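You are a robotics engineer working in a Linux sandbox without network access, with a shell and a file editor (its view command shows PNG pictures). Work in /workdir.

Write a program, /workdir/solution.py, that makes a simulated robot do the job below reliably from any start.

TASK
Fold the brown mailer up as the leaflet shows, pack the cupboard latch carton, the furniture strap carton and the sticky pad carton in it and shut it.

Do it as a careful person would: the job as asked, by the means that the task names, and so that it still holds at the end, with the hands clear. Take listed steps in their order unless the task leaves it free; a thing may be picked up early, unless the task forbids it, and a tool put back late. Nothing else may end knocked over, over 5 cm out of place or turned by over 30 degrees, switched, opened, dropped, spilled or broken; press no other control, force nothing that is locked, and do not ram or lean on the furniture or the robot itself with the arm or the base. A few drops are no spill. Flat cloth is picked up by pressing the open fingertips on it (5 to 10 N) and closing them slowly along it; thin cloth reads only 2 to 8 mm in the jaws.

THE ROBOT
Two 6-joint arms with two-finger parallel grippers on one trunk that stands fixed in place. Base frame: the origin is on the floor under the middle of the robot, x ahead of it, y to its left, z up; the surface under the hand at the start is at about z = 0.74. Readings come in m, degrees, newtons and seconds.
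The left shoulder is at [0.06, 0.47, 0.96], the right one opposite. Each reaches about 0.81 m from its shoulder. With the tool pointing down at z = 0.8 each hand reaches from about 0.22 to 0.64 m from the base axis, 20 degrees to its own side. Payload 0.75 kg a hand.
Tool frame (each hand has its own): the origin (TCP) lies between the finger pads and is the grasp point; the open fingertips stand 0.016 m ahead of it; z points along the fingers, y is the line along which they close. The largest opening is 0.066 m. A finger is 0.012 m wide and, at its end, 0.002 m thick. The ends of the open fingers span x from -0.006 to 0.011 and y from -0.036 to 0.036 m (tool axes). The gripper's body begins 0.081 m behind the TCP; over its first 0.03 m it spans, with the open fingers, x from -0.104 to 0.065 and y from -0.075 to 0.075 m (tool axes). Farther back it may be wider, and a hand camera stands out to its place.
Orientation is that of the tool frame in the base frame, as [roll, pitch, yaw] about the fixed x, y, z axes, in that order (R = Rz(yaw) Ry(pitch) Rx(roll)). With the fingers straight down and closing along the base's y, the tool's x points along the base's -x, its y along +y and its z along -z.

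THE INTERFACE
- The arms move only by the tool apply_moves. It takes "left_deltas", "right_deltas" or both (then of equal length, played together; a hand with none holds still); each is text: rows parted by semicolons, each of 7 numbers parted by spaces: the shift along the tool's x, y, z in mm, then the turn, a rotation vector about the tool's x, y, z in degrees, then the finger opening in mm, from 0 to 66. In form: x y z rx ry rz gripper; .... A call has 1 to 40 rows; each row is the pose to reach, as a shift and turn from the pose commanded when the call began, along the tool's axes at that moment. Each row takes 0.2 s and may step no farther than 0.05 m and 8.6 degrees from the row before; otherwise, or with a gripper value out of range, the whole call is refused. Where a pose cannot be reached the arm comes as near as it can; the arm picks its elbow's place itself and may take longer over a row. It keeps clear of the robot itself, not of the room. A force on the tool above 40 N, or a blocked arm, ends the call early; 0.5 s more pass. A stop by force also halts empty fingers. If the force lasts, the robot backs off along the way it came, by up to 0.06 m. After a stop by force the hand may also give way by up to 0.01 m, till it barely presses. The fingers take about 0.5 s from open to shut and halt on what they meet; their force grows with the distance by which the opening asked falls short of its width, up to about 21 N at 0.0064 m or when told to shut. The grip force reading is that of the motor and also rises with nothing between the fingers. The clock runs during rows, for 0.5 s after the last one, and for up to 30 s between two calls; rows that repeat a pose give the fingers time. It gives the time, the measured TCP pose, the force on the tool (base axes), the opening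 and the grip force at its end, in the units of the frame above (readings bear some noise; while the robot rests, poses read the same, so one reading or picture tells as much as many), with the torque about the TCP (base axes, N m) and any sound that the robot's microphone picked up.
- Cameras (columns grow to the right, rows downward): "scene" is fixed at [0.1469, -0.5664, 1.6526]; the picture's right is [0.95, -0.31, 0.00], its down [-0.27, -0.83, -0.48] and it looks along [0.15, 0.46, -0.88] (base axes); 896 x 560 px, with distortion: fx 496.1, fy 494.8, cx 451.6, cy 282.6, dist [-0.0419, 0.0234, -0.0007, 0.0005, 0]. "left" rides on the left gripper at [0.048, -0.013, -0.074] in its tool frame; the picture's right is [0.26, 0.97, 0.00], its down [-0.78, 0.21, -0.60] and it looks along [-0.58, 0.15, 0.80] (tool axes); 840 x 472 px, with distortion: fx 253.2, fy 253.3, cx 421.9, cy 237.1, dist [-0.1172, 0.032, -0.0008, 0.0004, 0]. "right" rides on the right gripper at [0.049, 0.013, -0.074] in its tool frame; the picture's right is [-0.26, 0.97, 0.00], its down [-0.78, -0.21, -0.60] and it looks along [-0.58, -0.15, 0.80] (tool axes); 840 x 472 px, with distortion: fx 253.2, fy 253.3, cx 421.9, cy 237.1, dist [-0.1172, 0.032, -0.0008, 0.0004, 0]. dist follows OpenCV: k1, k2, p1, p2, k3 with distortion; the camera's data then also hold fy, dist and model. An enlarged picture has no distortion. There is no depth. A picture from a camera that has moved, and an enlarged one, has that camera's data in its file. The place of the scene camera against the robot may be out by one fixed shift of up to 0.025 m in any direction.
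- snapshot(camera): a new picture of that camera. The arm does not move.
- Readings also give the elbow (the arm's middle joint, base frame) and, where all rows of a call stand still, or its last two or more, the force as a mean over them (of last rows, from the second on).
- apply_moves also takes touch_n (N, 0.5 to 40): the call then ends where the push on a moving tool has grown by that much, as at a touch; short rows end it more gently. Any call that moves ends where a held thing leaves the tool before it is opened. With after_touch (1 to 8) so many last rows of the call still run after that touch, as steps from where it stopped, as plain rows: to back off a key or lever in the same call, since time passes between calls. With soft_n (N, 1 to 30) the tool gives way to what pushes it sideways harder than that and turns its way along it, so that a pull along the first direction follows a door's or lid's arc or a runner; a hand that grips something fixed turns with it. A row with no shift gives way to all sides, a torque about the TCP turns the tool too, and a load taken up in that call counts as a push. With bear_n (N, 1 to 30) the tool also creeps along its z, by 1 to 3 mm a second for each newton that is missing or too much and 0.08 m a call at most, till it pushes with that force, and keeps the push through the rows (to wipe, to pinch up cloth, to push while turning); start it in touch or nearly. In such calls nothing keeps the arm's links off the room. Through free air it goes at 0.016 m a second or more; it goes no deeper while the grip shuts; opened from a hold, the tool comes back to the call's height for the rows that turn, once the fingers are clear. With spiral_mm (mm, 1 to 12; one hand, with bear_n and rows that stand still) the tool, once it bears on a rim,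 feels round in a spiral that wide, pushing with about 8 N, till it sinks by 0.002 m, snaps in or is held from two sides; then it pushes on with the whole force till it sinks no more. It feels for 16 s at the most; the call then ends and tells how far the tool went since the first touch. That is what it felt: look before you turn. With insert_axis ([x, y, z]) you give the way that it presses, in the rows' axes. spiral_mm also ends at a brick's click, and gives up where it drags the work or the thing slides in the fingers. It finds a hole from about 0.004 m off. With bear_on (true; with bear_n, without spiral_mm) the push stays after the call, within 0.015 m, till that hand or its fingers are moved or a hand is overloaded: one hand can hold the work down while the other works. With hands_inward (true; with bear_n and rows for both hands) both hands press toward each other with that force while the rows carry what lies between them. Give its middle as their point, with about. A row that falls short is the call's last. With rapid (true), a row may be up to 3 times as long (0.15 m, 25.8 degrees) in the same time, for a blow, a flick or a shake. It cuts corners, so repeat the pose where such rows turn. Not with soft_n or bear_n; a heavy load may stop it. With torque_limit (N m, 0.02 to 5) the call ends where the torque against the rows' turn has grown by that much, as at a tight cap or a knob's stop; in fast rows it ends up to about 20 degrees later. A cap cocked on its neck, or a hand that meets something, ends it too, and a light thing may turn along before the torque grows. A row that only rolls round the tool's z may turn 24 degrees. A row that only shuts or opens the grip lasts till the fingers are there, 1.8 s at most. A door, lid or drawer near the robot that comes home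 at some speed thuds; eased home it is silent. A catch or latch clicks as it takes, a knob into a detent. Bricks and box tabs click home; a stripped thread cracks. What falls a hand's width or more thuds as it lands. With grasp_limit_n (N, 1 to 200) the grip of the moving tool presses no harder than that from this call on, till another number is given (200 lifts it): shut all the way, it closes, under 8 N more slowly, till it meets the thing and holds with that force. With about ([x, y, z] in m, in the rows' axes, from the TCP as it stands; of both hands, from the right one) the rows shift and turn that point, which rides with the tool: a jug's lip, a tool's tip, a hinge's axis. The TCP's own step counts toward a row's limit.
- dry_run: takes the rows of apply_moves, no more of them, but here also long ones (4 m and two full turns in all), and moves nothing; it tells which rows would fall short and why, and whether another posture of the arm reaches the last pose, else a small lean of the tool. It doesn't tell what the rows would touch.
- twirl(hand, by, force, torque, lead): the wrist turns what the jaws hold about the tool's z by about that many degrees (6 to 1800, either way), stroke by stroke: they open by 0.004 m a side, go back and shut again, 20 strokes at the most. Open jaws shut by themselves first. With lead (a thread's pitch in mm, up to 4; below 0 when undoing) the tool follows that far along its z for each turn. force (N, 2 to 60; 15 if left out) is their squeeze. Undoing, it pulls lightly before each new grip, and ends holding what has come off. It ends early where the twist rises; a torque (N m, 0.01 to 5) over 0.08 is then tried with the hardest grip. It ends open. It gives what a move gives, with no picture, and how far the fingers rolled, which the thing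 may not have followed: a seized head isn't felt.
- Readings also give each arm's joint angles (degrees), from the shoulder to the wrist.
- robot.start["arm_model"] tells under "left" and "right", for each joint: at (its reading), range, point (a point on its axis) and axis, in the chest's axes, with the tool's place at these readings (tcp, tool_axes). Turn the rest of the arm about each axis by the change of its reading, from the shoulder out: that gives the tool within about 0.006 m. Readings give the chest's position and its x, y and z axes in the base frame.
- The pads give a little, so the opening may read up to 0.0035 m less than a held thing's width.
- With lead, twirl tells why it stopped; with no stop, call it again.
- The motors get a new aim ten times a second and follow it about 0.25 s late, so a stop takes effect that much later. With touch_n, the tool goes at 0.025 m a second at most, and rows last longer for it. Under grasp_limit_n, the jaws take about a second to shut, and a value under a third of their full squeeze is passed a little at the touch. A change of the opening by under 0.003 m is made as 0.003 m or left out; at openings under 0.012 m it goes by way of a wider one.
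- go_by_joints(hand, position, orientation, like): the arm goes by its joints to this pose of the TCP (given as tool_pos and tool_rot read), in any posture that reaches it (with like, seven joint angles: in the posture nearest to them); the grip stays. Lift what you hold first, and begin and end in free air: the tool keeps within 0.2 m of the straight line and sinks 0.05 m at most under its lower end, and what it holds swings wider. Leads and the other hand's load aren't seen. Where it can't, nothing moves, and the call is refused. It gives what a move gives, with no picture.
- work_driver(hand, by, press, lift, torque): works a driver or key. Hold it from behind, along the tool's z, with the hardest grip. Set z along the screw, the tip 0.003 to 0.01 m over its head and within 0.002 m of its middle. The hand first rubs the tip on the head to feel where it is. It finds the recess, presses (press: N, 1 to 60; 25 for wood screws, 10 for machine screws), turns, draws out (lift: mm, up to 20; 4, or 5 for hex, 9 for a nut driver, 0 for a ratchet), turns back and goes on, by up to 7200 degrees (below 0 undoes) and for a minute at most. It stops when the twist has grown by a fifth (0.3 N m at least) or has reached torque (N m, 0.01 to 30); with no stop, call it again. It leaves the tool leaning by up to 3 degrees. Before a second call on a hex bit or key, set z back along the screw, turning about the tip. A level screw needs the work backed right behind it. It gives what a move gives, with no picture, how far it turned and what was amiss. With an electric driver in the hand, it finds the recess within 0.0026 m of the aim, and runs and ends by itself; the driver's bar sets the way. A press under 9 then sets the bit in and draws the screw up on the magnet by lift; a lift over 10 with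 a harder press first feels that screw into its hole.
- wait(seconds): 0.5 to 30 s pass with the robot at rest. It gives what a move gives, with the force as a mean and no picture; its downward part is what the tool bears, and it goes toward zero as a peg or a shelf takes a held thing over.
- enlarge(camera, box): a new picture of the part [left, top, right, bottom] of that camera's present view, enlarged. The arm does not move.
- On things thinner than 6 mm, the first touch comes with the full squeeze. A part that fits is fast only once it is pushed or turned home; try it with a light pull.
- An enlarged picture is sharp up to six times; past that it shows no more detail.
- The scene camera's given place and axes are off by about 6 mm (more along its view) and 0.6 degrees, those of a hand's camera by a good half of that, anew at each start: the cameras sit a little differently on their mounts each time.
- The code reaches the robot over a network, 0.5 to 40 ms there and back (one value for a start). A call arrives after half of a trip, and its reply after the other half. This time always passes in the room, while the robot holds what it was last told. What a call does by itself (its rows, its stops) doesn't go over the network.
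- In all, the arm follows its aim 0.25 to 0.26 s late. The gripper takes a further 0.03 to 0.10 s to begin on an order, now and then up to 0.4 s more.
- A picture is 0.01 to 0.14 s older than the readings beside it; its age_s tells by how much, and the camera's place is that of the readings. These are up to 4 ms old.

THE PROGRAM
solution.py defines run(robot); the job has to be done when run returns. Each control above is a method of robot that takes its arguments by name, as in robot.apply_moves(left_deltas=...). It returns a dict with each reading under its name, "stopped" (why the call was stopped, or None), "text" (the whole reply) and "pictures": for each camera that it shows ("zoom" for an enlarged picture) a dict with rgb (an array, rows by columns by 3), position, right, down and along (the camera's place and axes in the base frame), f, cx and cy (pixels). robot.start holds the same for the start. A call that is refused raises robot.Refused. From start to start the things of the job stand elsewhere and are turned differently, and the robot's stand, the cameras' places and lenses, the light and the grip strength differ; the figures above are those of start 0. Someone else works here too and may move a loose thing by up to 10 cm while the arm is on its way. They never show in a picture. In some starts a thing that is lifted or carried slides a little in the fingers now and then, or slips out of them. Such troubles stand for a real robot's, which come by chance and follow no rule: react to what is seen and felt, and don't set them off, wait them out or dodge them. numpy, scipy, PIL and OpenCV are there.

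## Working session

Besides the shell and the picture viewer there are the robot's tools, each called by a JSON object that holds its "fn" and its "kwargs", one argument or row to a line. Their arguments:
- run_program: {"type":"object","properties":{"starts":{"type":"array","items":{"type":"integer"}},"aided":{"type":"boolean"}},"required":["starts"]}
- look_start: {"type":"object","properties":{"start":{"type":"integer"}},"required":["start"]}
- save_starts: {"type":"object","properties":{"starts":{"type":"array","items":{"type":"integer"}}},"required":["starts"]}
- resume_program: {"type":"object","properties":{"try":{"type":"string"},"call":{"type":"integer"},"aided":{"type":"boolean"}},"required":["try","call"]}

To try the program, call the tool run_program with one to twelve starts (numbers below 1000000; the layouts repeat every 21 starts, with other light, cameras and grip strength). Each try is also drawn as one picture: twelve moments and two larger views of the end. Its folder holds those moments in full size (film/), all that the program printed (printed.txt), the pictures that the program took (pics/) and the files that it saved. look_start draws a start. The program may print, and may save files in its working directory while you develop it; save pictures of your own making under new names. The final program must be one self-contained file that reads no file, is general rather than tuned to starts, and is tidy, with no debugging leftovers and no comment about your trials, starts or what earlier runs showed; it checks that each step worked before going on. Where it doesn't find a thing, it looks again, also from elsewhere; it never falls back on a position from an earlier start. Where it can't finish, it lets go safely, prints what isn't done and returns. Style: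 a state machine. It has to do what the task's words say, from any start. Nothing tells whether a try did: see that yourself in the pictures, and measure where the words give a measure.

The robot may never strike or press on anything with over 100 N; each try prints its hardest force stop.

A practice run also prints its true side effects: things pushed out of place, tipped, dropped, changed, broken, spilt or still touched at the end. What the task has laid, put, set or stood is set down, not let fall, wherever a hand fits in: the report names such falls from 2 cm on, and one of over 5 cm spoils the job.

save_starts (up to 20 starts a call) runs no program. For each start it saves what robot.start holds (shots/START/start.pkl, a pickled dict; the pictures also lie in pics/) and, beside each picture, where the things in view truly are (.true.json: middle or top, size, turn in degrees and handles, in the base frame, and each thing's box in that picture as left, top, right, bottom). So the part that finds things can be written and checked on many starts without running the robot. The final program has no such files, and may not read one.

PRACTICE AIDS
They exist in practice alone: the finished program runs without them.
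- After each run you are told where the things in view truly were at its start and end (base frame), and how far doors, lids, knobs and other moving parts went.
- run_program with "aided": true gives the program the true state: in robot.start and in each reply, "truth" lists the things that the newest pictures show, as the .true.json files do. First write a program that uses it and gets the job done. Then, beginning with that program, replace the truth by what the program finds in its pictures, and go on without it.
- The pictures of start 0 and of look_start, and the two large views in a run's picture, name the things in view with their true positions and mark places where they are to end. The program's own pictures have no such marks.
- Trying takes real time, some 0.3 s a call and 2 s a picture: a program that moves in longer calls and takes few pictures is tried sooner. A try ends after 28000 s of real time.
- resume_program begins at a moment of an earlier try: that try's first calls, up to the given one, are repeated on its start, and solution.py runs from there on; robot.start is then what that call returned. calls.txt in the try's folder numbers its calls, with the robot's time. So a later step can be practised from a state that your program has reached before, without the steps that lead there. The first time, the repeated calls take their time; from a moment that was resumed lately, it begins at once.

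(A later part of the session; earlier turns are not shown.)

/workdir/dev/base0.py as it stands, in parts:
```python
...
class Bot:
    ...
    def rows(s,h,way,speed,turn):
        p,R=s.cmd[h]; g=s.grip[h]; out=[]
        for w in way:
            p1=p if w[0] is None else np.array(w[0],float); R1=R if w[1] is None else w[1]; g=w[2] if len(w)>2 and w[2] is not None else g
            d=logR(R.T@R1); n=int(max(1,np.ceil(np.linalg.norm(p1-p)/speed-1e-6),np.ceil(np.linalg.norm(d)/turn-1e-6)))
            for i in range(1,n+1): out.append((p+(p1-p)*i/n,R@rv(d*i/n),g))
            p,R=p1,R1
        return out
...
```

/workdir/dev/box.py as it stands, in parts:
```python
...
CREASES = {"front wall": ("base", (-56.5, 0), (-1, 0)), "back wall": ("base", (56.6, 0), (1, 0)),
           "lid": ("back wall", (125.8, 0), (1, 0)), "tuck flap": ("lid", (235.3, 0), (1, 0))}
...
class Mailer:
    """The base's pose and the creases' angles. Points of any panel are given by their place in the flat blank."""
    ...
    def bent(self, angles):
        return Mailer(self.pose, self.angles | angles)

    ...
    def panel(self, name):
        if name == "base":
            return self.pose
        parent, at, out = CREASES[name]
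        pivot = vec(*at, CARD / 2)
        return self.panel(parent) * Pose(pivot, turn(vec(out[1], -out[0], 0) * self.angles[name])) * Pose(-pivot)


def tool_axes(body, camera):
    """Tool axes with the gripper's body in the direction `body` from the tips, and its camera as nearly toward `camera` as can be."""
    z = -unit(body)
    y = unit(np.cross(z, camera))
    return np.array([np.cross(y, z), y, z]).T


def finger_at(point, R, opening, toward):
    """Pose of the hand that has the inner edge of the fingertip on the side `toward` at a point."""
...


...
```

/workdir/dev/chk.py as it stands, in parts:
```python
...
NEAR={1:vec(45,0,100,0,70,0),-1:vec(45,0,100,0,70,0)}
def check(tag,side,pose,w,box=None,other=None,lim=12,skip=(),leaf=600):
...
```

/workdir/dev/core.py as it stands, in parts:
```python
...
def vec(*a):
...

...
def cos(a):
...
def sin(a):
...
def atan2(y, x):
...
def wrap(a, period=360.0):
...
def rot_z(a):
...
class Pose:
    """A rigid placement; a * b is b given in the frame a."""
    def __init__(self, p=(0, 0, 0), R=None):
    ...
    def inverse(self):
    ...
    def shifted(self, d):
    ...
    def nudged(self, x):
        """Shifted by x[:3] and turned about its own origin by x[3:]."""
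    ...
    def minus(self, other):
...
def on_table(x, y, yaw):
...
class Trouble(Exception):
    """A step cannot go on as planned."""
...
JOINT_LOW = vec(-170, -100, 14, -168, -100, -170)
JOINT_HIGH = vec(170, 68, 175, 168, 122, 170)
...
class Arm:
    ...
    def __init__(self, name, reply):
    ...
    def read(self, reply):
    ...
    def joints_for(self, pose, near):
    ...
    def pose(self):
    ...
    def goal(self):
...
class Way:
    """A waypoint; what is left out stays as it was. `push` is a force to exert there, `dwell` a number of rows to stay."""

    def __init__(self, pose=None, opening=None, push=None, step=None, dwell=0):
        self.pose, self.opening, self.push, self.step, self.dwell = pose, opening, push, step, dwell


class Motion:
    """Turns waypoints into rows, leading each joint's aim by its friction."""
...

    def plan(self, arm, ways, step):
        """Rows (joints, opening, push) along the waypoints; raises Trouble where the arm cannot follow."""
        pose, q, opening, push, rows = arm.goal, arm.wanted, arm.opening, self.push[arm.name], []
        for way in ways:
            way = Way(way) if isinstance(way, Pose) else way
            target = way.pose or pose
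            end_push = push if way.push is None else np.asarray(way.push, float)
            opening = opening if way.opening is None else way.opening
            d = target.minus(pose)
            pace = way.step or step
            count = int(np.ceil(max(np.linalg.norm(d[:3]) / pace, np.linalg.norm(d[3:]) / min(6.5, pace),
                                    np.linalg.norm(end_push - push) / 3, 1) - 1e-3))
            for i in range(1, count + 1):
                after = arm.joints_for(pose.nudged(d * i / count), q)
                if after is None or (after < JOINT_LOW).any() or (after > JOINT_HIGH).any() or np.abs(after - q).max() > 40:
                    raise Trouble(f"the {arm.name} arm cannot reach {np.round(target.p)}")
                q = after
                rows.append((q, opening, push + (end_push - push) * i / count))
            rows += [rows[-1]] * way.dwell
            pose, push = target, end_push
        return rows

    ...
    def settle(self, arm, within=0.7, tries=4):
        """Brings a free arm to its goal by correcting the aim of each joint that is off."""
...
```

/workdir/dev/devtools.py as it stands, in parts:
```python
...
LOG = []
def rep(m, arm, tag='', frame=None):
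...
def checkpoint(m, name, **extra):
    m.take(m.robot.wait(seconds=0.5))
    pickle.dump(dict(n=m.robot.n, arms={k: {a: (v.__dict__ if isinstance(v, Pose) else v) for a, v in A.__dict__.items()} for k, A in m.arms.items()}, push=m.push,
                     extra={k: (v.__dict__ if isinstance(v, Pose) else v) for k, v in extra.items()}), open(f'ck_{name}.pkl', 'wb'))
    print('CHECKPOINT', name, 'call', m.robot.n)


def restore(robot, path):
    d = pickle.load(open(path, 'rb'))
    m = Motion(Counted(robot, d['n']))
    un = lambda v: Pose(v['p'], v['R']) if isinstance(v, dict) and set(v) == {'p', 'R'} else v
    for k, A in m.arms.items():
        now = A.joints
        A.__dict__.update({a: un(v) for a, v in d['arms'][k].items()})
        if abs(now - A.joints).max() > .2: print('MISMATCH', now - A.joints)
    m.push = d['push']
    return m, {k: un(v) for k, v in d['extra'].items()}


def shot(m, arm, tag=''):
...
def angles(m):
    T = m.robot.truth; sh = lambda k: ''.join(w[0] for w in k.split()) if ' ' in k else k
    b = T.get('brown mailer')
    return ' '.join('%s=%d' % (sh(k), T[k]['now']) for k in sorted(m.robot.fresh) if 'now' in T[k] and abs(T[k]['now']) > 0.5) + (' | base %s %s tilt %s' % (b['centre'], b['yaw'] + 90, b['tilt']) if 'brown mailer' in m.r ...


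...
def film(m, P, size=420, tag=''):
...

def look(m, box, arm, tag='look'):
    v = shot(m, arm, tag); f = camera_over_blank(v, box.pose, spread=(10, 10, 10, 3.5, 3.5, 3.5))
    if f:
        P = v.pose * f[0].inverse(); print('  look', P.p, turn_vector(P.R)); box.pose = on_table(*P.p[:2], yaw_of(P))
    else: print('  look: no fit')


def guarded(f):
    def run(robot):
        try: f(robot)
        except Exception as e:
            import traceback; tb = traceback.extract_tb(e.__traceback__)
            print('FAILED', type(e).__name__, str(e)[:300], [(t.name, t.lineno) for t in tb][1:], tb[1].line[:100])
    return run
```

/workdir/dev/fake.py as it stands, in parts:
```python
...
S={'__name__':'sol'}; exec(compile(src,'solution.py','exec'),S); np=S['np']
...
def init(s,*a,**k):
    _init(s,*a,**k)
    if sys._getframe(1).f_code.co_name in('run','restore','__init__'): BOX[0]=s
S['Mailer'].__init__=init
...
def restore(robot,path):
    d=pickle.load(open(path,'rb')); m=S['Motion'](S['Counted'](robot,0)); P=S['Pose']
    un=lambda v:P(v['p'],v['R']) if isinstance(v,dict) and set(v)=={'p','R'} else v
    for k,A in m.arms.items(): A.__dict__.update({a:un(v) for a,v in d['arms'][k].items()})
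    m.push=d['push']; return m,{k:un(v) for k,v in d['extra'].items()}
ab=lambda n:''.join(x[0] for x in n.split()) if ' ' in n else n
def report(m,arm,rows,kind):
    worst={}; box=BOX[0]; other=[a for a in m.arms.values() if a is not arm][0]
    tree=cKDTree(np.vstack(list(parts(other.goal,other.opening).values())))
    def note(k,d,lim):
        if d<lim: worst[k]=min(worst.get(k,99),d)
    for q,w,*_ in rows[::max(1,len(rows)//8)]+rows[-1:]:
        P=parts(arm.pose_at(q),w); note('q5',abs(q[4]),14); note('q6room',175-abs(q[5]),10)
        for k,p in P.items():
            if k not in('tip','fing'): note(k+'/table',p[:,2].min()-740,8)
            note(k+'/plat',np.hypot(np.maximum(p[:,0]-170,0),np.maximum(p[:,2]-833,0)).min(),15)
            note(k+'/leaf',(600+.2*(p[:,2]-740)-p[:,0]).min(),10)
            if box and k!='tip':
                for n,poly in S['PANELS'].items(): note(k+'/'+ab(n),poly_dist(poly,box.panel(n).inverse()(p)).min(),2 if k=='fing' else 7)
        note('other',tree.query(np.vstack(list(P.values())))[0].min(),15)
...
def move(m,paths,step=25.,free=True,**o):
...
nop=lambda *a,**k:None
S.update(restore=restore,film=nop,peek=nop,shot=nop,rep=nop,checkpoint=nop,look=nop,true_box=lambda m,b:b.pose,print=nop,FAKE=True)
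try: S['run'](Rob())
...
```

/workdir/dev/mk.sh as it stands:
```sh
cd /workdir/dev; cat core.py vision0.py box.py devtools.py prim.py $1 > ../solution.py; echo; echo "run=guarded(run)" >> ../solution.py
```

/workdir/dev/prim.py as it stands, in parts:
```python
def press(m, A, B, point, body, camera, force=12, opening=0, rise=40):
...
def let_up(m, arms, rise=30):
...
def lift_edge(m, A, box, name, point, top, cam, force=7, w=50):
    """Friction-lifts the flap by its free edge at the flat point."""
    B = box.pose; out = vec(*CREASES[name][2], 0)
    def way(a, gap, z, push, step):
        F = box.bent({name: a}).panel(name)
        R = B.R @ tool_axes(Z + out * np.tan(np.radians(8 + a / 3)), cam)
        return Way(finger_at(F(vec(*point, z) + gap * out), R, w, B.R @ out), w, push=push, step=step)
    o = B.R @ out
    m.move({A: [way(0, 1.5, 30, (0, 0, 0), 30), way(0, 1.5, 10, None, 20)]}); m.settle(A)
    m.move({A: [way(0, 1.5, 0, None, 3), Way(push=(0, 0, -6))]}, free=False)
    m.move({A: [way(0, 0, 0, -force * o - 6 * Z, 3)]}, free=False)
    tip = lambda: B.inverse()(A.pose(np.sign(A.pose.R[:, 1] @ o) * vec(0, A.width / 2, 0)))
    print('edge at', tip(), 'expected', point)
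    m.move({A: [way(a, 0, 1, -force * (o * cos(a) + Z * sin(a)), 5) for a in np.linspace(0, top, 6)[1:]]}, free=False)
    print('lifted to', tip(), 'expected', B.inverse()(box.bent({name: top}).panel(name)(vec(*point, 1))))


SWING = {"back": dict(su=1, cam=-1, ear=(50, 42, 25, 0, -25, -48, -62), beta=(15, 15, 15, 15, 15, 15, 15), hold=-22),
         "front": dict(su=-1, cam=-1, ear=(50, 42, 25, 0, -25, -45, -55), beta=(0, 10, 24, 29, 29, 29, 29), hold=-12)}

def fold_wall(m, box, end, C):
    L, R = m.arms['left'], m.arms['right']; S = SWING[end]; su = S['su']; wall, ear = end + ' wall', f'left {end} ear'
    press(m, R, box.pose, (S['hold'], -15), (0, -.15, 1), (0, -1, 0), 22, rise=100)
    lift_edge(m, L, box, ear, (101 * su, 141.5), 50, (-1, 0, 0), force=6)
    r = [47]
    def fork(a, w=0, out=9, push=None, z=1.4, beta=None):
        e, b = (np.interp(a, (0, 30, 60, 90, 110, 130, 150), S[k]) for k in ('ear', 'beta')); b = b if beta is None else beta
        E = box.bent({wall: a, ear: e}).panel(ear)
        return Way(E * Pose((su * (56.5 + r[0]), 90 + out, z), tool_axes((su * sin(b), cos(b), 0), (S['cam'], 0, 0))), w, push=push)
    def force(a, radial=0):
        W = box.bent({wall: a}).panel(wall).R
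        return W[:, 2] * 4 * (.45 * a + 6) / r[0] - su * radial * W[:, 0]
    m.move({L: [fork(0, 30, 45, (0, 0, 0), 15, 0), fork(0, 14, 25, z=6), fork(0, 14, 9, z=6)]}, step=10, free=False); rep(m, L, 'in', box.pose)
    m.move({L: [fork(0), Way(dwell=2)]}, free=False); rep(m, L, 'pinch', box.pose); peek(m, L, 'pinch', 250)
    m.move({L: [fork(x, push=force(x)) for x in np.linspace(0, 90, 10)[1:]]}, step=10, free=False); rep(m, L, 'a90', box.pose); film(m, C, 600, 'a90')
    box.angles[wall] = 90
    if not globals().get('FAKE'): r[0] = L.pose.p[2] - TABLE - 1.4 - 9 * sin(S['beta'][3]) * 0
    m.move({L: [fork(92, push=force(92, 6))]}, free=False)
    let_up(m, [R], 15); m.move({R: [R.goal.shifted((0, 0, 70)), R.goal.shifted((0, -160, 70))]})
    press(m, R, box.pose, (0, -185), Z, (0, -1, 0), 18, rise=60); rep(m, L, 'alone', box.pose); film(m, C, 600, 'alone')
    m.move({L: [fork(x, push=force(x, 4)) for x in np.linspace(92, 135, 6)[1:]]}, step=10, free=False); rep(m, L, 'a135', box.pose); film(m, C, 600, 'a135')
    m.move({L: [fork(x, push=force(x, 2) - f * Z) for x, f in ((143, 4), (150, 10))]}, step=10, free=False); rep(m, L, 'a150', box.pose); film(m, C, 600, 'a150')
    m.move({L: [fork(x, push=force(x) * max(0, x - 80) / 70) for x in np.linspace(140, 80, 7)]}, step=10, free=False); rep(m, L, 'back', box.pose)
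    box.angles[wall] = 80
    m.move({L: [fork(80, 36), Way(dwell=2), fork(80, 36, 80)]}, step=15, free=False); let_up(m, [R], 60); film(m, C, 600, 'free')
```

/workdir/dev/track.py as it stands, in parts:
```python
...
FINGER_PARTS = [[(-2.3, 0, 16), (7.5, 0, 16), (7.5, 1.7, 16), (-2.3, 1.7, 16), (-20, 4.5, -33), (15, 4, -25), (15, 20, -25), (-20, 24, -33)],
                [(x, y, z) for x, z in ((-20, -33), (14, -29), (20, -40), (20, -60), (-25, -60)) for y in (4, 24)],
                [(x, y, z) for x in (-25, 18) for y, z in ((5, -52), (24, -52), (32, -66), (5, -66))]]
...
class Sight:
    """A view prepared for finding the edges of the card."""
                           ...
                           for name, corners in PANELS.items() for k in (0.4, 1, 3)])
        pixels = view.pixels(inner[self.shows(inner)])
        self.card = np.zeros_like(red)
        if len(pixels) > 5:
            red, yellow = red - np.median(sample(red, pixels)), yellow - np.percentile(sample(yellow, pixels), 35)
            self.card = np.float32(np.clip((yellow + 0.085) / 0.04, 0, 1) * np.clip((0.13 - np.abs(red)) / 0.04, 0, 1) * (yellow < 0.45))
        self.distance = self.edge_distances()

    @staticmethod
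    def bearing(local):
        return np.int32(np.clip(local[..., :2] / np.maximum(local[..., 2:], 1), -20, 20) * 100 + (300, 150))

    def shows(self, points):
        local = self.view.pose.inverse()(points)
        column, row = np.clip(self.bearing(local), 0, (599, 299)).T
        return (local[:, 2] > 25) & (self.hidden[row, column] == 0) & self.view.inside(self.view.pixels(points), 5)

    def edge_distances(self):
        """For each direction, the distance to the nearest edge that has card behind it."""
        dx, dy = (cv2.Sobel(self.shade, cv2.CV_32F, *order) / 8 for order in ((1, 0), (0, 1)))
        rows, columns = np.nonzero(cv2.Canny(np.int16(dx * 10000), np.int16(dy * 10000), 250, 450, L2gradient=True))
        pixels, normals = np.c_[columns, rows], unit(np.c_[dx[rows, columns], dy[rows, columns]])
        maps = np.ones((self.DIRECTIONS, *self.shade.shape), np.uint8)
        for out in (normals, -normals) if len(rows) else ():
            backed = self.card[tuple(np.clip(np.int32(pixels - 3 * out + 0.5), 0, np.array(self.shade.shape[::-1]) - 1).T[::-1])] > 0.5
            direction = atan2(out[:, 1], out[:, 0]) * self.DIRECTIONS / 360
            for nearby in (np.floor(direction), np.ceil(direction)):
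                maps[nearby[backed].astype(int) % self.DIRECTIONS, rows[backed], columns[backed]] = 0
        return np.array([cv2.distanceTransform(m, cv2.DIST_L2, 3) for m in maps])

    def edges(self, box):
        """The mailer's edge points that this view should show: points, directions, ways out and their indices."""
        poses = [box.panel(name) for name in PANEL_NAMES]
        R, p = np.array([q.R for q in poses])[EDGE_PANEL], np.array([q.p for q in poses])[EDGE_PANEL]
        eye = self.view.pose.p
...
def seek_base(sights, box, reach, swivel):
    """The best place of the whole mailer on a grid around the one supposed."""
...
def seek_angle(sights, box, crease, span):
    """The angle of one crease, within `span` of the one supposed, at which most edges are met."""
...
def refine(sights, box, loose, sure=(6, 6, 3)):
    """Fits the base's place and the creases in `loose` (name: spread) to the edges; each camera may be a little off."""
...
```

View /workdir/v/a.png

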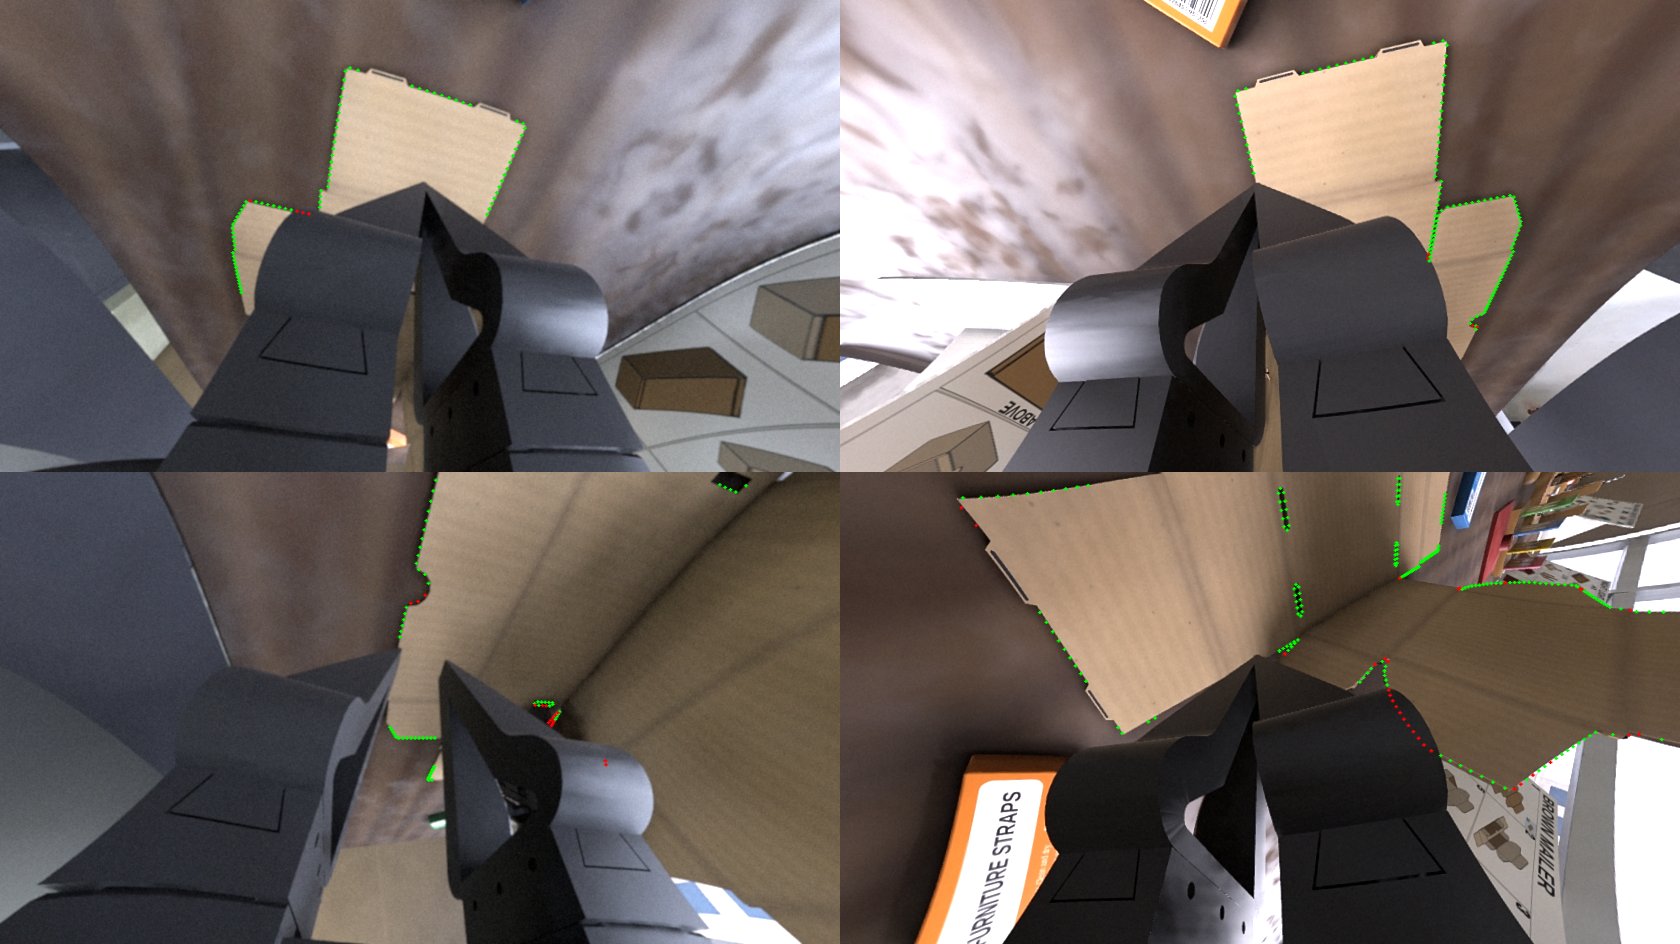

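```bash
cd /workdir/dev; python3 - <<'E'
s=open('track.py').read()
s=s.replace("((-20, -33), (14, -29), (20, -40), (20, -60), (-25, -60)) for y in (4, 24)","((-20, -33), (16, -31), (24, -41), (24, -60), (-25, -60)) for y in (4, 29)")
open('track.py','w').write(s)
s=open('devtools.py').read()
s=s[:s.index('def look(m')]+'''ab=lambda n:''.join(x[0] for x in n.split()) if ' ' in n else n


def observe(m, box, arms, reach=0, seek=None, loose=None, tag='obs'):
    sights = [Sight(shot(m, A, tag), box, (A.eye, A.width)) for A in arms]
    b = seek_base(sights, box, reach, reach / 3) if reach else box
    for k, v in (seek or {}).items(): b = seek_angle(sights, b, k, v)
    b, met, doubt = refine(sights, b, dict.fromkeys(seek or {}, 5) | (loose or {}))
    box.pose, box.angles = b.pose, b.angles
    pickle.dump((b.pose.p, b.pose.R, b.angles), open('fit%03d.pkl' % len(LOG), 'wb'))
    print('  <%d %s>' % (len(LOG), tag), '%s %.1f' % (np.round(b.pose.p[:2], 1), b.yaw), ' '.join('%s=%.0f~%.1f' % (ab(k), b.angles[k], v) for k, v in doubt.items() if k in CREASES), '%d/%d' % tuple(np.sum(list(met.values()), 0)), '|', angles(m))


'''+s[s.index('def guarded'):]
s=s.replace("extra={k: (v.__dict__ if isinstance(v, Pose) else v) for k, v in extra.items()}","extra={k: (v.__dict__ if isinstance(v, Pose) else dict(box=v.pose.__dict__, angles=v.angles) if isinstance(v, Mailer) else v) for k, v in extra.items()}")
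s=s.replace("and set(v) == {'p', 'R'} else v","and set(v) == {'p', 'R'} else Mailer(un(v['box']), v['angles']) if isinstance(v, dict) and 'box' in v else v")
s=s.replace("' | base %s %s tilt %s' % (b['centre'], b['yaw'] + 90, b['tilt'])","' B %.0f %.0f %.0f %.0f t%.0f' % (b['centre'][0] * 1000 - 3.7, b['centre'][1] * 1000 + 3.3, b['centre'][2] * 1000 - 741, b['yaw'] + 90.8, b['tilt'])")
open('devtools.py','w').write(s)
s=open('fake.py').read()
s=s.replace("and set(v)=={'p','R'} else v","and set(v)=={'p','R'} else S['Mailer'](un(v['box']),v['angles']) if isinstance(v,dict) and 'box' in v else v").replace("look=nop,","observe=nop,").replace("in('run','restore','__init__')","in('run','restore','__init__','<lambda>')")
open('fake.py','w').write(s)
s=open('prim.py').read()
a=s.index('    o = B.R @ out'); b=s.index("SWING =")
s=s[:a]+'''    o = B.R @ out
    tip = lambda: B.inverse()(A.pose(np.sign(A.pose.R[:, 1] @ o) * vec(0, A.width / 2, 0)))
    m.move({A: [way(0, 3.5, 30, (0, 0, 0), 30), way(0, 3.5, 10, None, 20)]}); m.settle(A)
    m.move({A: [way(0, 3.5, 0, None, 3), Way(push=(0, 0, -5))]}, free=False)
    print('down at', tip() - (*point, 0))
    m.move({A: [way(0, 0, 0, -force * o - 4 * Z, 2), Way(push=-force * o - 2 * Z, dwell=1)]}, free=False)
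    print('edge at', tip() - (*point, 0))
    m.move({A: [way(a, 0, 1, -force * (o * cos(a) + Z * sin(a)), 5) for a in np.linspace(0, top, 6)[1:]]}, free=False)
    print('lifted to', tip() - B.inverse()(box.bent({name: top}).panel(name)(vec(*point, 1))))


'''+s[b:]
s=s.replace("    lift_edge(m, L, box, ear,","    m.move({L: [Way(box.pose * Pose((101 * su, 125, 45), tool_axes((0, .15, 1), (-1, 0, 0))), 50)]}); observe(m, box, [L, R], 6)\n    lift_edge(m, L, box, ear,")
open('prim.py','w').write(s)
E
sed -i 's/box.py devtools.py/box.py track.py devtools.py/' mk.sh
cat > e7.py <<'E'
def run(robot):
    m,ex=restore(robot,'/workdir/runs/024_start2/ck_front.pkl'); L,R=m.arms['left'],m.arms['right']
    box=Mailer(ex['blank'],{'back wall':80,'left back ear':-25,'right back ear':-12}); C=vec(390,0,780); B=box.pose
    m.move({L:[L.goal.shifted((0,130,0)),B*Pose((-100,150,60),tool_axes((0,.15,1),(-1,0,0)))],R:[B*Pose((-12,-130,110),tool_axes((0,-.15,1),(0,-1,0)))]})
    observe(m,box,[L,R],10)
    fold_wall(m,box,'front',C)
    observe(m,box,[L,R],30,loose={'front wall':5})
    checkpoint(m,'front',box=box)
E
sh mk.sh e7.py; python3 fake.py
```

```text
  ! press 898 move r rail/lid=6
  ! fold_wall 964 move l dummy/table=8
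  ! fold_wall 967 move l fing/lfe=-1
  ! let_up 902 move r rail/lid=6
  ! fold_wall 970 move l fing/lfe=-1
  ! fold_wall 972 move l fing/lfe=-1 dummy/table=7
  ! fold_wall 974 move l dummy/table=7
ok
```

{"fn": "resume_program", "kwargs": {
  "try": "024_start2",
  "call": 205,
  "aided": true
}}

```text
start 2: the program ran to its end; ended at 273 s after 36 calls; force stops 0; side effects: pack latches is still touched; picture: runs/026_start2/film.png
truly, at the start (base frame, m): brown mailer middle [0.323, -0.035, 0.741], turned -109.0 degrees; cupboard latch carton middle [0.394, 0.347, 0.748], turned -29.0 degrees; brown mailer inside top [0.327, -0.036, 0.743], turned -109.0 degrees; furniture strap carton middle [0.433, -0.279, 0.748], turned 149.0 degrees; sticky pad carton middle [0.417, -0.375, 0.748], turned 26.0 degrees; brown mailer left front ear middle [0.275, 0.103, 0.741], turned to -0.0 degrees (shut 90.0, open 0.0); brown mailer left outer wall middle [0.364, 0.087, 0.741], turned to -0.0 degrees (shut 90.0, open 0.0); brown mailer front wall middle [0.237, -0.006, 0.741], turned to 0.0 degrees (shut 90.0, open 0.0); brown mailer left wall top middle [0.376, 0.123, 0.741], turned to 0.0 degrees (shut 90.0, open 0.0); brown mailer left inner wall middle [0.388, 0.158, 0.741], turned to 0.0 degrees (shut 90.0, open 0.0); brown mailer right inner wall middle [0.258, -0.227, 0.741], turned to 0.0 degrees (shut 90.0, open 0.0); brown mailer right wall top middle [0.27, -0.192, 0.741], turned to 0.0 degrees (shut 90.0, open 0.0); brown mailer right back ear middle [0.371, -0.172, 0.741], turned to 0.0 degrees (shut 90.0, open 0.0); brown mailer right outer wall middle [0.282, -0.156, 0.741], turned to -0.0 degrees (shut 90.0, open 0.0); brown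 mailer left back ear middle [0.445, 0.046, 0.741], turned to 0.0 degrees (shut 90.0, open 0.0); brown mailer right lid wing middle [0.459, -0.194, 0.741], turned to 0.0 degrees (shut 90.0, open 0.0)
truly, at the end (base frame, m): brown mailer middle [0.403, 0.014, 0.741], turned -93.0 degrees; cupboard latch carton middle [0.4, 0.378, 0.748], turned -11.0 degrees; brown mailer inside top [0.407, 0.014, 0.743], turned -93.0 degrees; furniture strap carton middle [0.455, -0.292, 0.748], turned 134.0 degrees; sticky pad carton middle [0.417, -0.375, 0.748], turned 26.0 degrees; brown mailer left front ear middle [0.342, 0.132, 0.773], turned to -5.1 degrees (shut 90.0, open 0.0); brown mailer left inner wall middle [0.412, 0.217, 0.743], turned to 0.0 degrees (shut 90.0, open 0.0); brown mailer left wall top middle [0.41, 0.18, 0.742], turned to -0.0 degrees (shut 90.0, open 0.0); brown mailer right wall top middle [0.395, -0.151, 0.742], turned to -0.1 degrees (shut 90.0, open 0.0); brown mailer right inner wall middle [0.394, -0.189, 0.742], turned to 0.3 degrees (shut 90.0, open 0.0); brown mailer left outer wall middle [0.408, 0.142, 0.742], turned to 0.6 degrees (shut 90.0, open 0.0); brown mailer right outer wall middle [0.397, -0.114, 0.742], turned to 0.0 degrees (shut 90.0, open 0.0); brown mailer right front ear middle [0.331, -0.098, 0.773], turned to -5.3 degrees (shut 90.0, open 0.0); brown mailer right back ear middle [0.465, -0.103, 0.773], turned to -12.8 degrees (shut 90.0, open 0.0); brown mailer right lid wing middle [0.475, -0.097, 0.864], turned to 0.1 degrees (shut 90.0, open 0.0); brown mailer left back ear middle [0.48, 0.124, 0.772], turned to -25.2 degrees (shut 90.0, open 0.0)
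truly, parts that move: brown mailer left front ear turns from 90 (shut) to 0 (open) degrees: -0 at the start, -50.6 to 50 on the way, -5.1 at the end; brown mailer left outer wall turns from 90 (shut) to 0 (open) degrees: -0 at the start, -0 to 0.6 on the way, 0.6 at the end; brown mailer front wall turns from 90 (shut) to 0 (open) degrees: 0 at the start, 0 to 145.7 on the way, 79.7 at the end; brown mailer left wall top turns from 90 (shut) to 0 (open) degrees: 0 at the start, 0 to 0 on the way, -0 at the end; brown mailer left inner wall turns from 90 (shut) to 0 (open) degrees: 0 at the start, 0 to 0 on the way, 0 at the end; brown mailer right inner wall turns from 90 (shut) to 0 (open) degrees: 0 at the start, 0 to 0.8 on the way, 0.3 at the end; brown mailer right wall top turns from 90 (shut) to 0 (open) degrees: 0 at the start, -0.3 to 0.8 on the way, -0.1 at the end; brown mailer right back ear turns from 90 (shut) to 0 (open) degrees: 0 at the start, -12.8 to 0 on the way, -12.8 at the end
  <2 obs> [393.8  19.3] -2.8  358/398 | lfe=0 rbe=-12 B 394 19 0 -2 t0
  <4 obs> [394.4  19.5] -2.7  200/217 | bw=80 lbe=-25 lfe=0 rbe=-12 B 394 19 0 -2 t0
down at [ 1.96  0.76 -0.21]
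edge at [ 1.61 -0.49 -0.16]
lifted to [-3.38 -1.18 -3.04]
in l t241.1 tip [-100.6   92.3   10.3] err [ 2.9 -0.1 -0.9] F [-2.8  2.5  1.8] w14.9
pinch l t242.4 tip [-100.6   94.5    7.9] err [ 2.8 -1.5 -0.4] F [ 3.9 -4.5 -0.3] w1.9
  [5 pinch] bw=80 fw=1 lbe=-25 lfe=49 rbe=-12 B 394 18 0 -2 t0
a90 l t247.0 tip [-56.2  99.7  44.1] err [ 0.4  0.7 -4.3] F [-0.9  1.9 -8.6] w2.2
  [6 a90] bw=80 fw=90 lbe=-25 lfe=0 rbe=-12 B 394 18 0 -2 t0
alone l t256.7 tip [-51.6  98.6  43.5] err [ 3.8 -0.6 -0.7] F [-3.8  3.2 13.4] w2.2
  [7 alone] fw=93 lbe=-25 lfe=-1 rbe=-12 B 398 18 1 -1 t0
a135 l t259.7 tip [-28.4  95.4  36.7] err [ 2.5 -0.8  0.3] F [-3.4  1.1 10.8] w2.2
  [8 a135] fw=135 lbe=-25 lfe=-45 rbe=-12 B 399 18 1 -1 t0
a150 l t261.3 tip [-22.6  94.3  31.4] err [ 0.5 -0.9  2.2] F [-6.9  2.8 24.6] w2.2
  [9 a150] fw=145 lbe=-25 lfe=-50 rbe=-12 rfe=-14 B 399 18 0 -1 t0
back l t266.3 tip [-59.6  98.3  43. ] err [ 3.  -0.7 -0.7] F [-2.   0.9  3.9] w1.9
  [10 free] lbe=-25 lfe=-5 low=0 rbe=-12 rfe=-5 B 399 17 0 -2 t0
  <12 obs> [398.  18.] -2.0 fw=84~1.8 172/212 | lbe=-25 lfe=-5 low=0 rbe=-12 rfe=-5 B 399 17 0 -2 t0
CHECKPOINT front call 241
```

```bash
cd /workdir/dev; cat >> prim.py <<'E'


def hold_base(m, A, box, u=-12, v=40, force=20):
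    s = A.side
    R = tool_axes((0, .25 * s, 1), (0, s, 0))
    m.move({A: [Way(box.pose * Pose((u, 150 * s, 130), R), 0)]}, step=35)
    press(m, A, box.pose, (u, v * s), (0, .25 * s, 1), (0, s, 0), force, rise=110)


def fold_ear(m, A, box, end, C):
    s, su = A.side, SWING[end]['su']; W = box.panel(end + ' wall')
    R = W.R @ tool_axes((su * sin(21), s * cos(21), 0), (-su, 0, 0))
    def at(y, z, w, h=44, back=0, **k):
        return Way(finger_at(W((su * (56.5 + h), s * (90 + y), z)) - back * R[:, 2], R, w, W.R[:, 2]), w, **k)
    m.move({A: [at(28, -40, 0, back=70), at(28, -40, 0)]}, step=25)
    m.move({A: [at(28, 10, 0)] + [at(29 * cos(e), 29 * sin(e), w) for e, w in ((45, 20), (70, 44), (95, 44), (120, 38))] + [at(-23, 17, 30)]}, step=10, free=False)
    rep(m, A, 'swept', box.pose); film(m, C, 500, 'swept')
    m.move({A: [at(-23, 1.4, 0), Way(dwell=2)]}, step=8, free=False); rep(m, A, 'pinch', box.pose); film(m, C, 500, 'pinch')
    m.move({A: [at(-21, 20, 40), Way(dwell=1), at(-21, 20, 40, back=100)]}, step=15, free=False)
E
cat > e8.py <<'E'
def run(robot):
    m,ex=restore(robot,'/workdir/runs/026_start2/ck_front.pkl'); L,R=m.arms['left'],m.arms['right']
    box=ex['box']; box.angles['front wall']=80; box.angles['left front ear']=-5; C=vec(390,0,780); B=box.pose
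    m.move({L:[L.goal.shifted((0,0,60))]})
    for A,H in ((L,R),(R,L)):
        hold_base(m,H,box)
        observe(m,box,[H],6)
        for end in ('front','back'):
            if end=='front':
                m.move({A:[box.pose*Pose((-60,210*A.side,130),tool_axes((0,A.side,1),(0,A.side,0)))]})
            fold_ear(m,A,box,end,C); box.angles[f'{A.name} {end} ear']=90
        film(m,C,500,'ears')
        m.move({A:[box.pose*Pose((0,170*A.side,130),tool_axes((0,.25*A.side,1),(0,A.side,0)))]})
        if A is L:
            let_up(m,[H],110); m.move({H:[H.goal.shifted((0,130*H.side,20))]})
    observe(m,box,[L,R],6,loose={k:5 for k in CREASES if 'ear' in k or k in('front wall','back wall')})
    checkpoint(m,'ears',box=box)
E
sh mk.sh e8.py; python3 fake.py
```

```text
  ! press 897 move r rail/lid=7
  ! press 898 move r rail/lid=5 rail/rlw=7 rail/fw=6
FAILED Trouble('the left arm cannot reach [295. 205. 802.]') [('run', 11), ('fold_ear', 989), ('move', 38), ('plan', 246)]
```

```bash
cd /workdir/dev; sed -i 's|raise Trouble(f"the {arm.name} arm cannot reach {np.round(target.p)}")|raise Trouble(f"the {arm.name} arm cannot reach {np.round(target.p)} {np.round(q)} {after}")|' core.py; sh mk.sh e8.py; python3 fake.py; cat > k.py <<'E'
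exec(open('/workdir/dev/chk.py').read())
for x in (400,360,440):
  box=Mailer(on_table(x,0,0),{'front wall':80,'back wall':80})
  for end,su in(('front',-1),('back',1)):
    W=box.panel(end+' wall'); R=W.R@tool_axes((su*sin(21),cos(21),0),(-su,0,0)); NEAR[1]=vec(45,0,100,0,70,0)
    for y,z,b,w in((28,-40,70,0),(28,-40,0,0),(0,29,0,44),(-23,1.4,0,2)):
        check('%d %s %d %d %d'%(x,end,y,z,b),1,finger_at(W((su*100.5,90+y,z))-b*R[:,2],R,w,W.R[:,2]),w,box,skip=['left %s ear'%end],lim=8)
E
python3 k.py
```

```text
  ! press 897 move r rail/lid=7
  ! press 898 move r rail/lid=5 rail/rlw=7 rail/fw=6
FAILED Trouble('the left arm cannot reach [295. 205. 802.] [  13.   17.  138.   94.   54. -164.] [  13.1    24.21  140.9   103.01   59.7  -179.2 ]') [('run', 11), ('fold_ear', 989), ('move', 38), ('plan', 246)]
400 front 28 -40 70  [ 22  33 143 -66 -68  -7] 
400 front 28 -40 0  [ 34  39 135 -54 -66  -5] cam/table 8
400 front 0 29 0  [ 34  40 124 -59 -60   4] 
400 front -23 1 0  [ 38  41 122 -55 -58   5] tip/fw -1, fing/fw 0
400 back 28 -40 70  [  11   51   87   81   70 -124] 
400 back 28 -40 0  [  18   56   82   86   65 -124] cam/table 7
400 back 0 29 0  [  24   51   92   93   62 -129] 
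400 back -23 1 0  [  26   53   88   93   60 -127] tip/bw -1, fing/llw 2, fing/bw 0, rail/llw 8, dummy/llw 8
360 front 28 -40 70  [ 26  33 150 -59 -71 -13] rail/platform 0
360 front 28 -40 0  [ 40  39 141 -46 -69 -10] rail/platform 1, cam/table 8
360 front 0 29 0  [ 38  38 131 -52 -62  -1] 
360 front -23 1 0  [ 42  39 129 -48 -61  -1] tip/fw -1, fing/fw 0
360 back 28 -40 70  [  12   46   98   84   69 -131] 
360 back 28 -40 0  [  20   51   93   90   64 -131] cam/table 7
360 back 0 29 0  [  26   47  102   98   61 -136] 
360 back -23 1 0  [  28   49   98   98   60 -134] tip/bw -1, fing/llw 2, fing/bw 0, rail/llw 8, dummy/llw 8
440 front 28 -40 70  [ 19  34 136 -72 -66   0] 
440 front 28 -40 0  [ 30  40 128 -61 -63   0] cam/table 8
440 front 0 29 0  [ 30  42 116 -65 -59  10] 
440 front -23 1 0  [ 34  43 115 -62 -57  11] tip/fw -1, fing/fw 0
440 back 28 -40 70  [  10   56   74   78   72 -117] rail/leaflet -13
440 back 28 -40 0  [  17   62   69   82   67 -115] rail/leaflet -14, cam/table 7
440 back 0 29 0  [  22   55   81   88   63 -122] 
440 back -23 1 0  [  24   58   76   88   62 -119] tip/bw -1, fing/llw 2, fing/bw 0, rail/llw 8, dummy/llw 8
```

```bash
cd /workdir/dev; python3 - <<'E'
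s=open('core.py').read()
s=s.replace('''    def __init__(self, pose=None, opening=None, push=None, step=None, dwell=0):
        self.pose, self.opening, self.push, self.step, self.dwell = pose, opening, push, step, dwell''','''    def __init__(self, pose=None, opening=None, push=None, step=None, dwell=0, roomy=False):
        self.pose, self.opening, self.push, self.step, self.dwell, self.roomy = pose, opening, push, step, dwell, roomy''')
s=s.replace('''`dwell` a number of rows to stay."""''','''`dwell` a number of rows to stay,
    and `roomy` lets the hand roll the long way round where its last joint needs that."""''')
a=s.index("            d = target.minus(pose)\n"); b=s.index("            rows += [rows[-1]] * way.dwell")
s=s[:a]+'''            line = self.line(arm, pose, target, q, way.step or step, int(np.ceil(np.linalg.norm(end_push - push) / 3)), way.roomy)
            rows += [(q, opening, push + (end_push - push) * (i + 1) / len(line)) for i, q in enumerate(line)]
            q = line[-1]
'''+s[b:]
s=s.replace('''    def plan(self, arm, ways, step):''','''    @staticmethod
    def line(arm, pose, target, q, pace, least, roomy):
        """Joint angles along the straight way from one pose to another."""
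        d, roll = target.minus(pose), 0
        if roomy:
            tilt = np.cross(pose.R[:, 2], target.R[:, 2])
            d[3:] = tilt / (np.linalg.norm(tilt) + 1e-9) * atan2(np.linalg.norm(tilt), pose.R[:, 2] @ target.R[:, 2])
            tilted = Motion.line(arm, pose, pose.nudged(d), q, pace, 0, None)[-1]
            roll = wrap(arm.joints_for(target, tilted)[5]) - tilted[5]
        count = max(int(np.ceil(max(np.linalg.norm(d[:3]) / pace, np.hypot(np.linalg.norm(d[3:]), roll) / min(7, pace)) - 1e-3)), least, 1)
        joints, checked = [q], 5 if roomy is None else 6
        for t in np.arange(1, count + 1) / count:
            q = arm.joints_for(pose.nudged(d * t) * Pose(R=rot_z(-arm.side * roll * t)), q)
            if q is None or ((q < JOINT_LOW) | (q > JOINT_HIGH))[:checked].any() or np.abs(q - joints[-1]).max() > 40:
                raise Trouble(f"the {arm.name} arm cannot reach {np.round(target.p)} {np.round(joints[-1])} {q}")
            joints.append(q)
        return joints[1:]

    def plan(self, arm, ways, step):''')
open('core.py','w').write(s)
s=open('prim.py').read()
s=s.replace("R = W.R @ tool_axes((su * sin(21), s * cos(21), 0), (-su, 0, 0))","beta = 23 if end == 'back' else 35\n    R = W.R @ tool_axes((su * sin(beta), s * cos(beta), 0), (-1, 0, 0))")
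s=s.replace("m.move({A: [at(28, -40, 0, back=70), at(28, -40, 0)]}, step=25)","m.move({A: [Way(Pose(box.pose((0, 230 * s, 110)), R), 0, roomy=True, step=35), at(28, -40, 0, back=70), at(28, -40, 0)]}, step=25)")
s=s.replace("m.move({A: [Way(box.pose * Pose((u, 150 * s, 130), R), 0)]}, step=35)","m.move({A: [Way(box.pose * Pose((u - 10, 220 * s, 130), R), 0, roomy=True)]}, step=35)")
s=s.replace("def hold_base(m, A, box, u=-12, v=40","def hold_base(m, A, box, u=-14, v=40")
open('prim.py','w').write(s)
E
cat > e8.py <<'E'
def run(robot):
    m,ex=restore(robot,'/workdir/runs/026_start2/ck_front.pkl'); L,R=m.arms['left'],m.arms['right']
    box=ex['box']; box.angles['front wall']=80; box.angles['left front ear']=-5; C=vec(390,0,780); B=box.pose
    m.move({L:[L.goal.shifted((0,0,60))]})
    for A,H in ((L,R),(R,L)):
        hold_base(m,H,box)
        observe(m,box,[H],6)
        for end in ('front','back'):
            fold_ear(m,A,box,end,C); box.angles[f'{A.name} {end} ear']=90
        film(m,C,500,'ears')
        m.move({A:[Pose(box.pose((0,230*A.side,120)),A.goal.R),Way(box.pose*Pose((0,200*A.side,130),tool_axes((0,.25*A.side,1),(0,A.side,0))),roomy=True)]})
        if A is L:
            let_up(m,[H],110); m.move({H:[H.goal.shifted((0,180*H.side,20))]})
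    observe(m,box,[L,R],6,loose={k:5 for k in CREASES if 'ear' in k or k in('front wall','back wall')})
    checkpoint(m,'ears',box=box)
E
sh mk.sh e8.py; python3 fake.py
```

```text
  ! press 910 move r rail/fw=7
  ! fold_ear 1003 move l fing/lfe=-1
  ! fold_ear 1005 move l fing/lfe=0 fing/fw=0
  ! fold_ear 1003 move l fing/lbe=-1 rail/llw=5 dummy/llw=5
  ! fold_ear 1005 move l fing/lbe=-1 fing/llw=2 fing/bw=0 rail/llw=5 dummy/llw=6
  ! fold_ear 1006 move l rail/llw=6 dummy/llw=7
  ! let_up 914 move r rail/fw=7
  ! press 910 move l rail/fw=7
  ! fold_ear 1003 move r fing/rfe=-1
  ! fold_ear 1005 move r fing/rfe=1 fing/fw=0
  ! fold_ear 1003 move r fing/rbe=-1 rail/rlw=5 dummy/rlw=5
  ! fold_ear 1005 move r fing/rbe=-1 fing/rlw=2 fing/bw=0 rail/rlw=5 dummy/rlw=6
  ! fold_ear 1006 move r rail/rlw=6 dummy/rlw=7
ok
```

{"fn": "resume_program", "kwargs": {
  "try": "026_start2",
  "call": 241,
  "aided": true
}}

```text
start 2: the program ran to its end; ended at 353 s after 43 calls; force stops 0; side effects: mailer is still touched; picture: runs/027_start2/film.png
truly, at the start (base frame, m): brown mailer middle [0.323, -0.035, 0.741], turned -109.0 degrees; cupboard latch carton middle [0.394, 0.347, 0.748], turned -29.0 degrees; brown mailer inside top [0.327, -0.036, 0.743], turned -109.0 degrees; furniture strap carton middle [0.433, -0.279, 0.748], turned 149.0 degrees; sticky pad carton middle [0.417, -0.375, 0.748], turned 26.0 degrees; brown mailer left front ear middle [0.275, 0.103, 0.741], turned to -0.0 degrees (shut 90.0, open 0.0); brown mailer left outer wall middle [0.364, 0.087, 0.741], turned to -0.0 degrees (shut 90.0, open 0.0); brown mailer front wall middle [0.237, -0.006, 0.741], turned to 0.0 degrees (shut 90.0, open 0.0); brown mailer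 left wall top middle [0.376, 0.123, 0.741], turned to 0.0 degrees (shut 90.0, open 0.0); brown mailer left inner wall middle [0.388, 0.158, 0.741], turned to 0.0 degrees (shut 90.0, open 0.0); brown mailer right inner wall middle [0.258, -0.227, 0.741], turned to 0.0 degrees (shut 90.0, open 0.0); brown mailer right wall top middle [0.27, -0.192, 0.741], turned to 0.0 degrees (shut 90.0, open 0.0); brown mailer right back ear middle [0.371, -0.172, 0.741], turned to 0.0 degrees (shut 90.0, open 0.0); brown mailer right outer wall middle [0.282, -0.156, 0.741], turned to -0.0 degrees (shut 90.0, open 0.0); brown mailer left back ear middle [0.445, 0.046, 0.741], turned to 0.0 degrees (shut 90.0, open 0.0); brown mailer right lid wing middle [0.459, -0.194, 0.741], turned to 0.0 degrees (shut 90.0, open 0.0)
truly, at the end (base frame, m): brown mailer middle [0.412, 0.002, 0.741], turned -104.0 degrees; cupboard latch carton middle [0.4, 0.378, 0.748], turned -12.0 degrees; brown mailer inside top [0.416, 0.001, 0.743], turned -104.0 degrees; furniture strap carton middle [0.455, -0.292, 0.748], turned 134.0 degrees; sticky pad carton middle [0.417, -0.375, 0.748], turned 26.0 degrees; brown mailer front wall middle [0.345, 0.018, 0.773], turned to 67.9 degrees (shut 90.0, open 0.0); brown mailer left front ear middle [0.374, 0.13, 0.773], turned to 3.9 degrees (shut 90.0, open 0.0); brown mailer left outer wall middle [0.443, 0.126, 0.742], turned to 0.3 degrees (shut 90.0, open 0.0); brown mailer right lid wing middle [0.452, -0.119, 0.865], turned to 0.2 degrees (shut 90.0, open 0.0); brown mailer back wall middle [0.47, -0.012, 0.776], turned to 85.2 degrees (shut 90.0, open 0.0); brown mailer left back ear middle [0.507, 0.095, 0.774], turned to -25.1 degrees (shut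 90.0, open 0.0); brown mailer left wall top middle [0.452, 0.163, 0.742], turned to 0.8 degrees (shut 90.0, open 0.0); brown mailer right front ear middle [0.347, -0.075, 0.782], turned to 89.7 degrees (shut 90.0, open 0.0); brown mailer right back ear middle [0.441, -0.124, 0.775], turned to 2.5 degrees (shut 90.0, open 0.0); brown mailer right inner wall middle [0.364, -0.195, 0.742], turned to 0.3 degrees (shut 90.0, open 0.0); brown mailer right wall top middle [0.373, -0.159, 0.742], turned to 0.6 degrees (shut 90.0, open 0.0)
truly, parts that move: brown mailer left front ear turns from 90 (shut) to 0 (open) degrees: -0 at the start, -50.6 to 50 on the way, 3.9 at the end; brown mailer left outer wall turns from 90 (shut) to 0 (open) degrees: -0 at the start, -0 to 0.6 on the way, 0.3 at the end; brown mailer front wall turns from 90 (shut) to 0 (open) degrees: 0 at the start, 0 to 145.7 on the way, 67.9 at the end; brown mailer left wall top turns from 90 (shut) to 0 (open) degrees: 0 at the start, 0 to 0.8 on the way, 0.8 at the end; brown mailer left inner wall turns from 90 (shut) to 0 (open) degrees: 0 at the start, 0 to 0.1 on the way, 0.1 at the end; brown mailer right inner wall turns from 90 (shut) to 0 (open) degrees: 0 at the start, 0 to 0.8 on the way, 0.3 at the end; brown mailer right wall top turns from 90 (shut) to 0 (open) degrees: 0 at the start, -0.3 to 0.8 on the way, 0.6 at the end; brown mailer right back ear turns from 90 (shut) to 0 (open) degrees: 0 at the start, -12.8 to 12.9 on the way, 2.5 at the end
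  <1 obs> [398.4  17.1] -2.1  28/33 | bw=80 fw=77 lfe=-5 rbe=-12 rfe=-5 B 399 17 0 -2 t0
swept l t286.3 tip [-64.1  65.1  44.6] err [-0.6 -1.9 -0.2] F [-3.6  1.8  2.4] w29.8
  [2 swept] bw=79 fw=85 lfe=8 lwt=0 rbe=-12 rfe=-5 B 412 7 0 -9 t0
pinch l t287.7 tip [-63.   65.7  44.6] err [ 1.  -1.4 -0.1] F [1.3 0.8 0.3] w0.0
  [3 pinch] bw=79 fw=77 lfe=3 lwt=0 rbe=-12 rfe=-5 B 412 7 0 -9 t0
swept l t300.6 tip [63.9 64.5 42.2] err [ 0.2 -2.5 -2.5] F [-4.5  2.   3. ] w30.1
  [4 swept] bw=79 fw=77 lbe=-25 lfe=4 lwt=0 rbe=-12 rfe=-5 B 412 8 0 -9 t0
pinch l t301.9 tip [64.4 64.4 42.4] err [ 0.1 -2.6 -2.3] F [-2.9  0.2  2.2] w0.0
  [5 pinch] bw=79 fw=77 lbe=-25 lfe=4 lwt=0 rbe=-12 rfe=-5 B 412 8 0 -9 t0
  [6 ears] bw=77 fw=77 lbe=-25 lwt=0 rbe=-12 rfe=-5 B 412 8 0 -9 t0
  <7 obs> [402.3  10.6] -4.1  8/88 | bw=77 fw=77 lbe=-25 lfe=4 lwt=0 rfe=-5 B 414 7 0 -9 t0
swept r t330.0 tip [-61.  -71.2  43.4] err [ 2.2 -4.4 -1.5] F [-2.4 -4.2  1.6] w29.8
  [8 swept] bw=76 fw=65 lbe=-25 lfe=3 lwt=0 rbe=-12 rfe=130 B 415 7 0 -9 t0
pinch r t331.4 tip [-61.3 -68.9  43.5] err [ 2.7 -2.1 -1.3] F [ 1.  -1.7  2.9] w5.3
  [9 pinch] bw=76 fw=75 lbe=-25 lfe=3 lwt=0 rbe=-12 rfe=172 B 415 7 0 -9 t0
swept r t344.2 tip [ 76.5 -76.2  44.4] err [ 12.2 -10.1  -0.4] F [-2.3 -5.3  3.3] w29.5
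  [10 swept] bw=99 fw=67 lbe=-25 lfe=3 rbe=12 rfe=89 rwt=0 B 413 7 1 -10 t0
pinch r t345.6 tip [ 66.6 -66.9  43.7] err [ 2.4 -0.1 -0.9] F [-3.9 -2.5  2.1] w0.0
  [11 pinch] bw=98 fw=67 lbe=-25 lfe=3 rbe=8 rfe=89 rwt=0 B 413 7 0 -10 t0
  [12 ears] bw=85 fw=67 lbe=-25 lfe=3 lwt=0 rbe=2 rfe=89 rwt=0 B 408 5 0 -13 t0
  <14 obs> [397.9   5.4] -8.5 fw=79~0.9 bw=81~0.9 lfe=91~1.0 lbe=97~1.1 rfe=91~2.1 rbe=93~2.0 88/356 | bw=85 fw=67 lbe=-25 lfe=3 lwt=0 rbe=2 rfe=89 rwt=0 B 408 5 0 -13 t0
CHECKPOINT ears call 284
```

```bash
cd /workdir/runs/027_start2; cat calls.txt | sed -n 240,252p | cut -c1-150; python3 /workdir/dev/mont.py 2 f002_swept.png f004_swept.png f008_swept.png f010_swept.png
```

```text
240 271.5 s snapshot
241 272.7 s wait
242 273.9 s apply_moves
243 275.0 s apply_moves
244 277.7 s apply_moves
245 280.1 s apply_moves
246 280.1 s snapshot
247 283.2 s apply_moves
248 286.3 s apply_moves
249 286.3 s snapshot
250 286.3 s enlarge
251 287.7 s apply_moves
252 287.7 s enlarge
```

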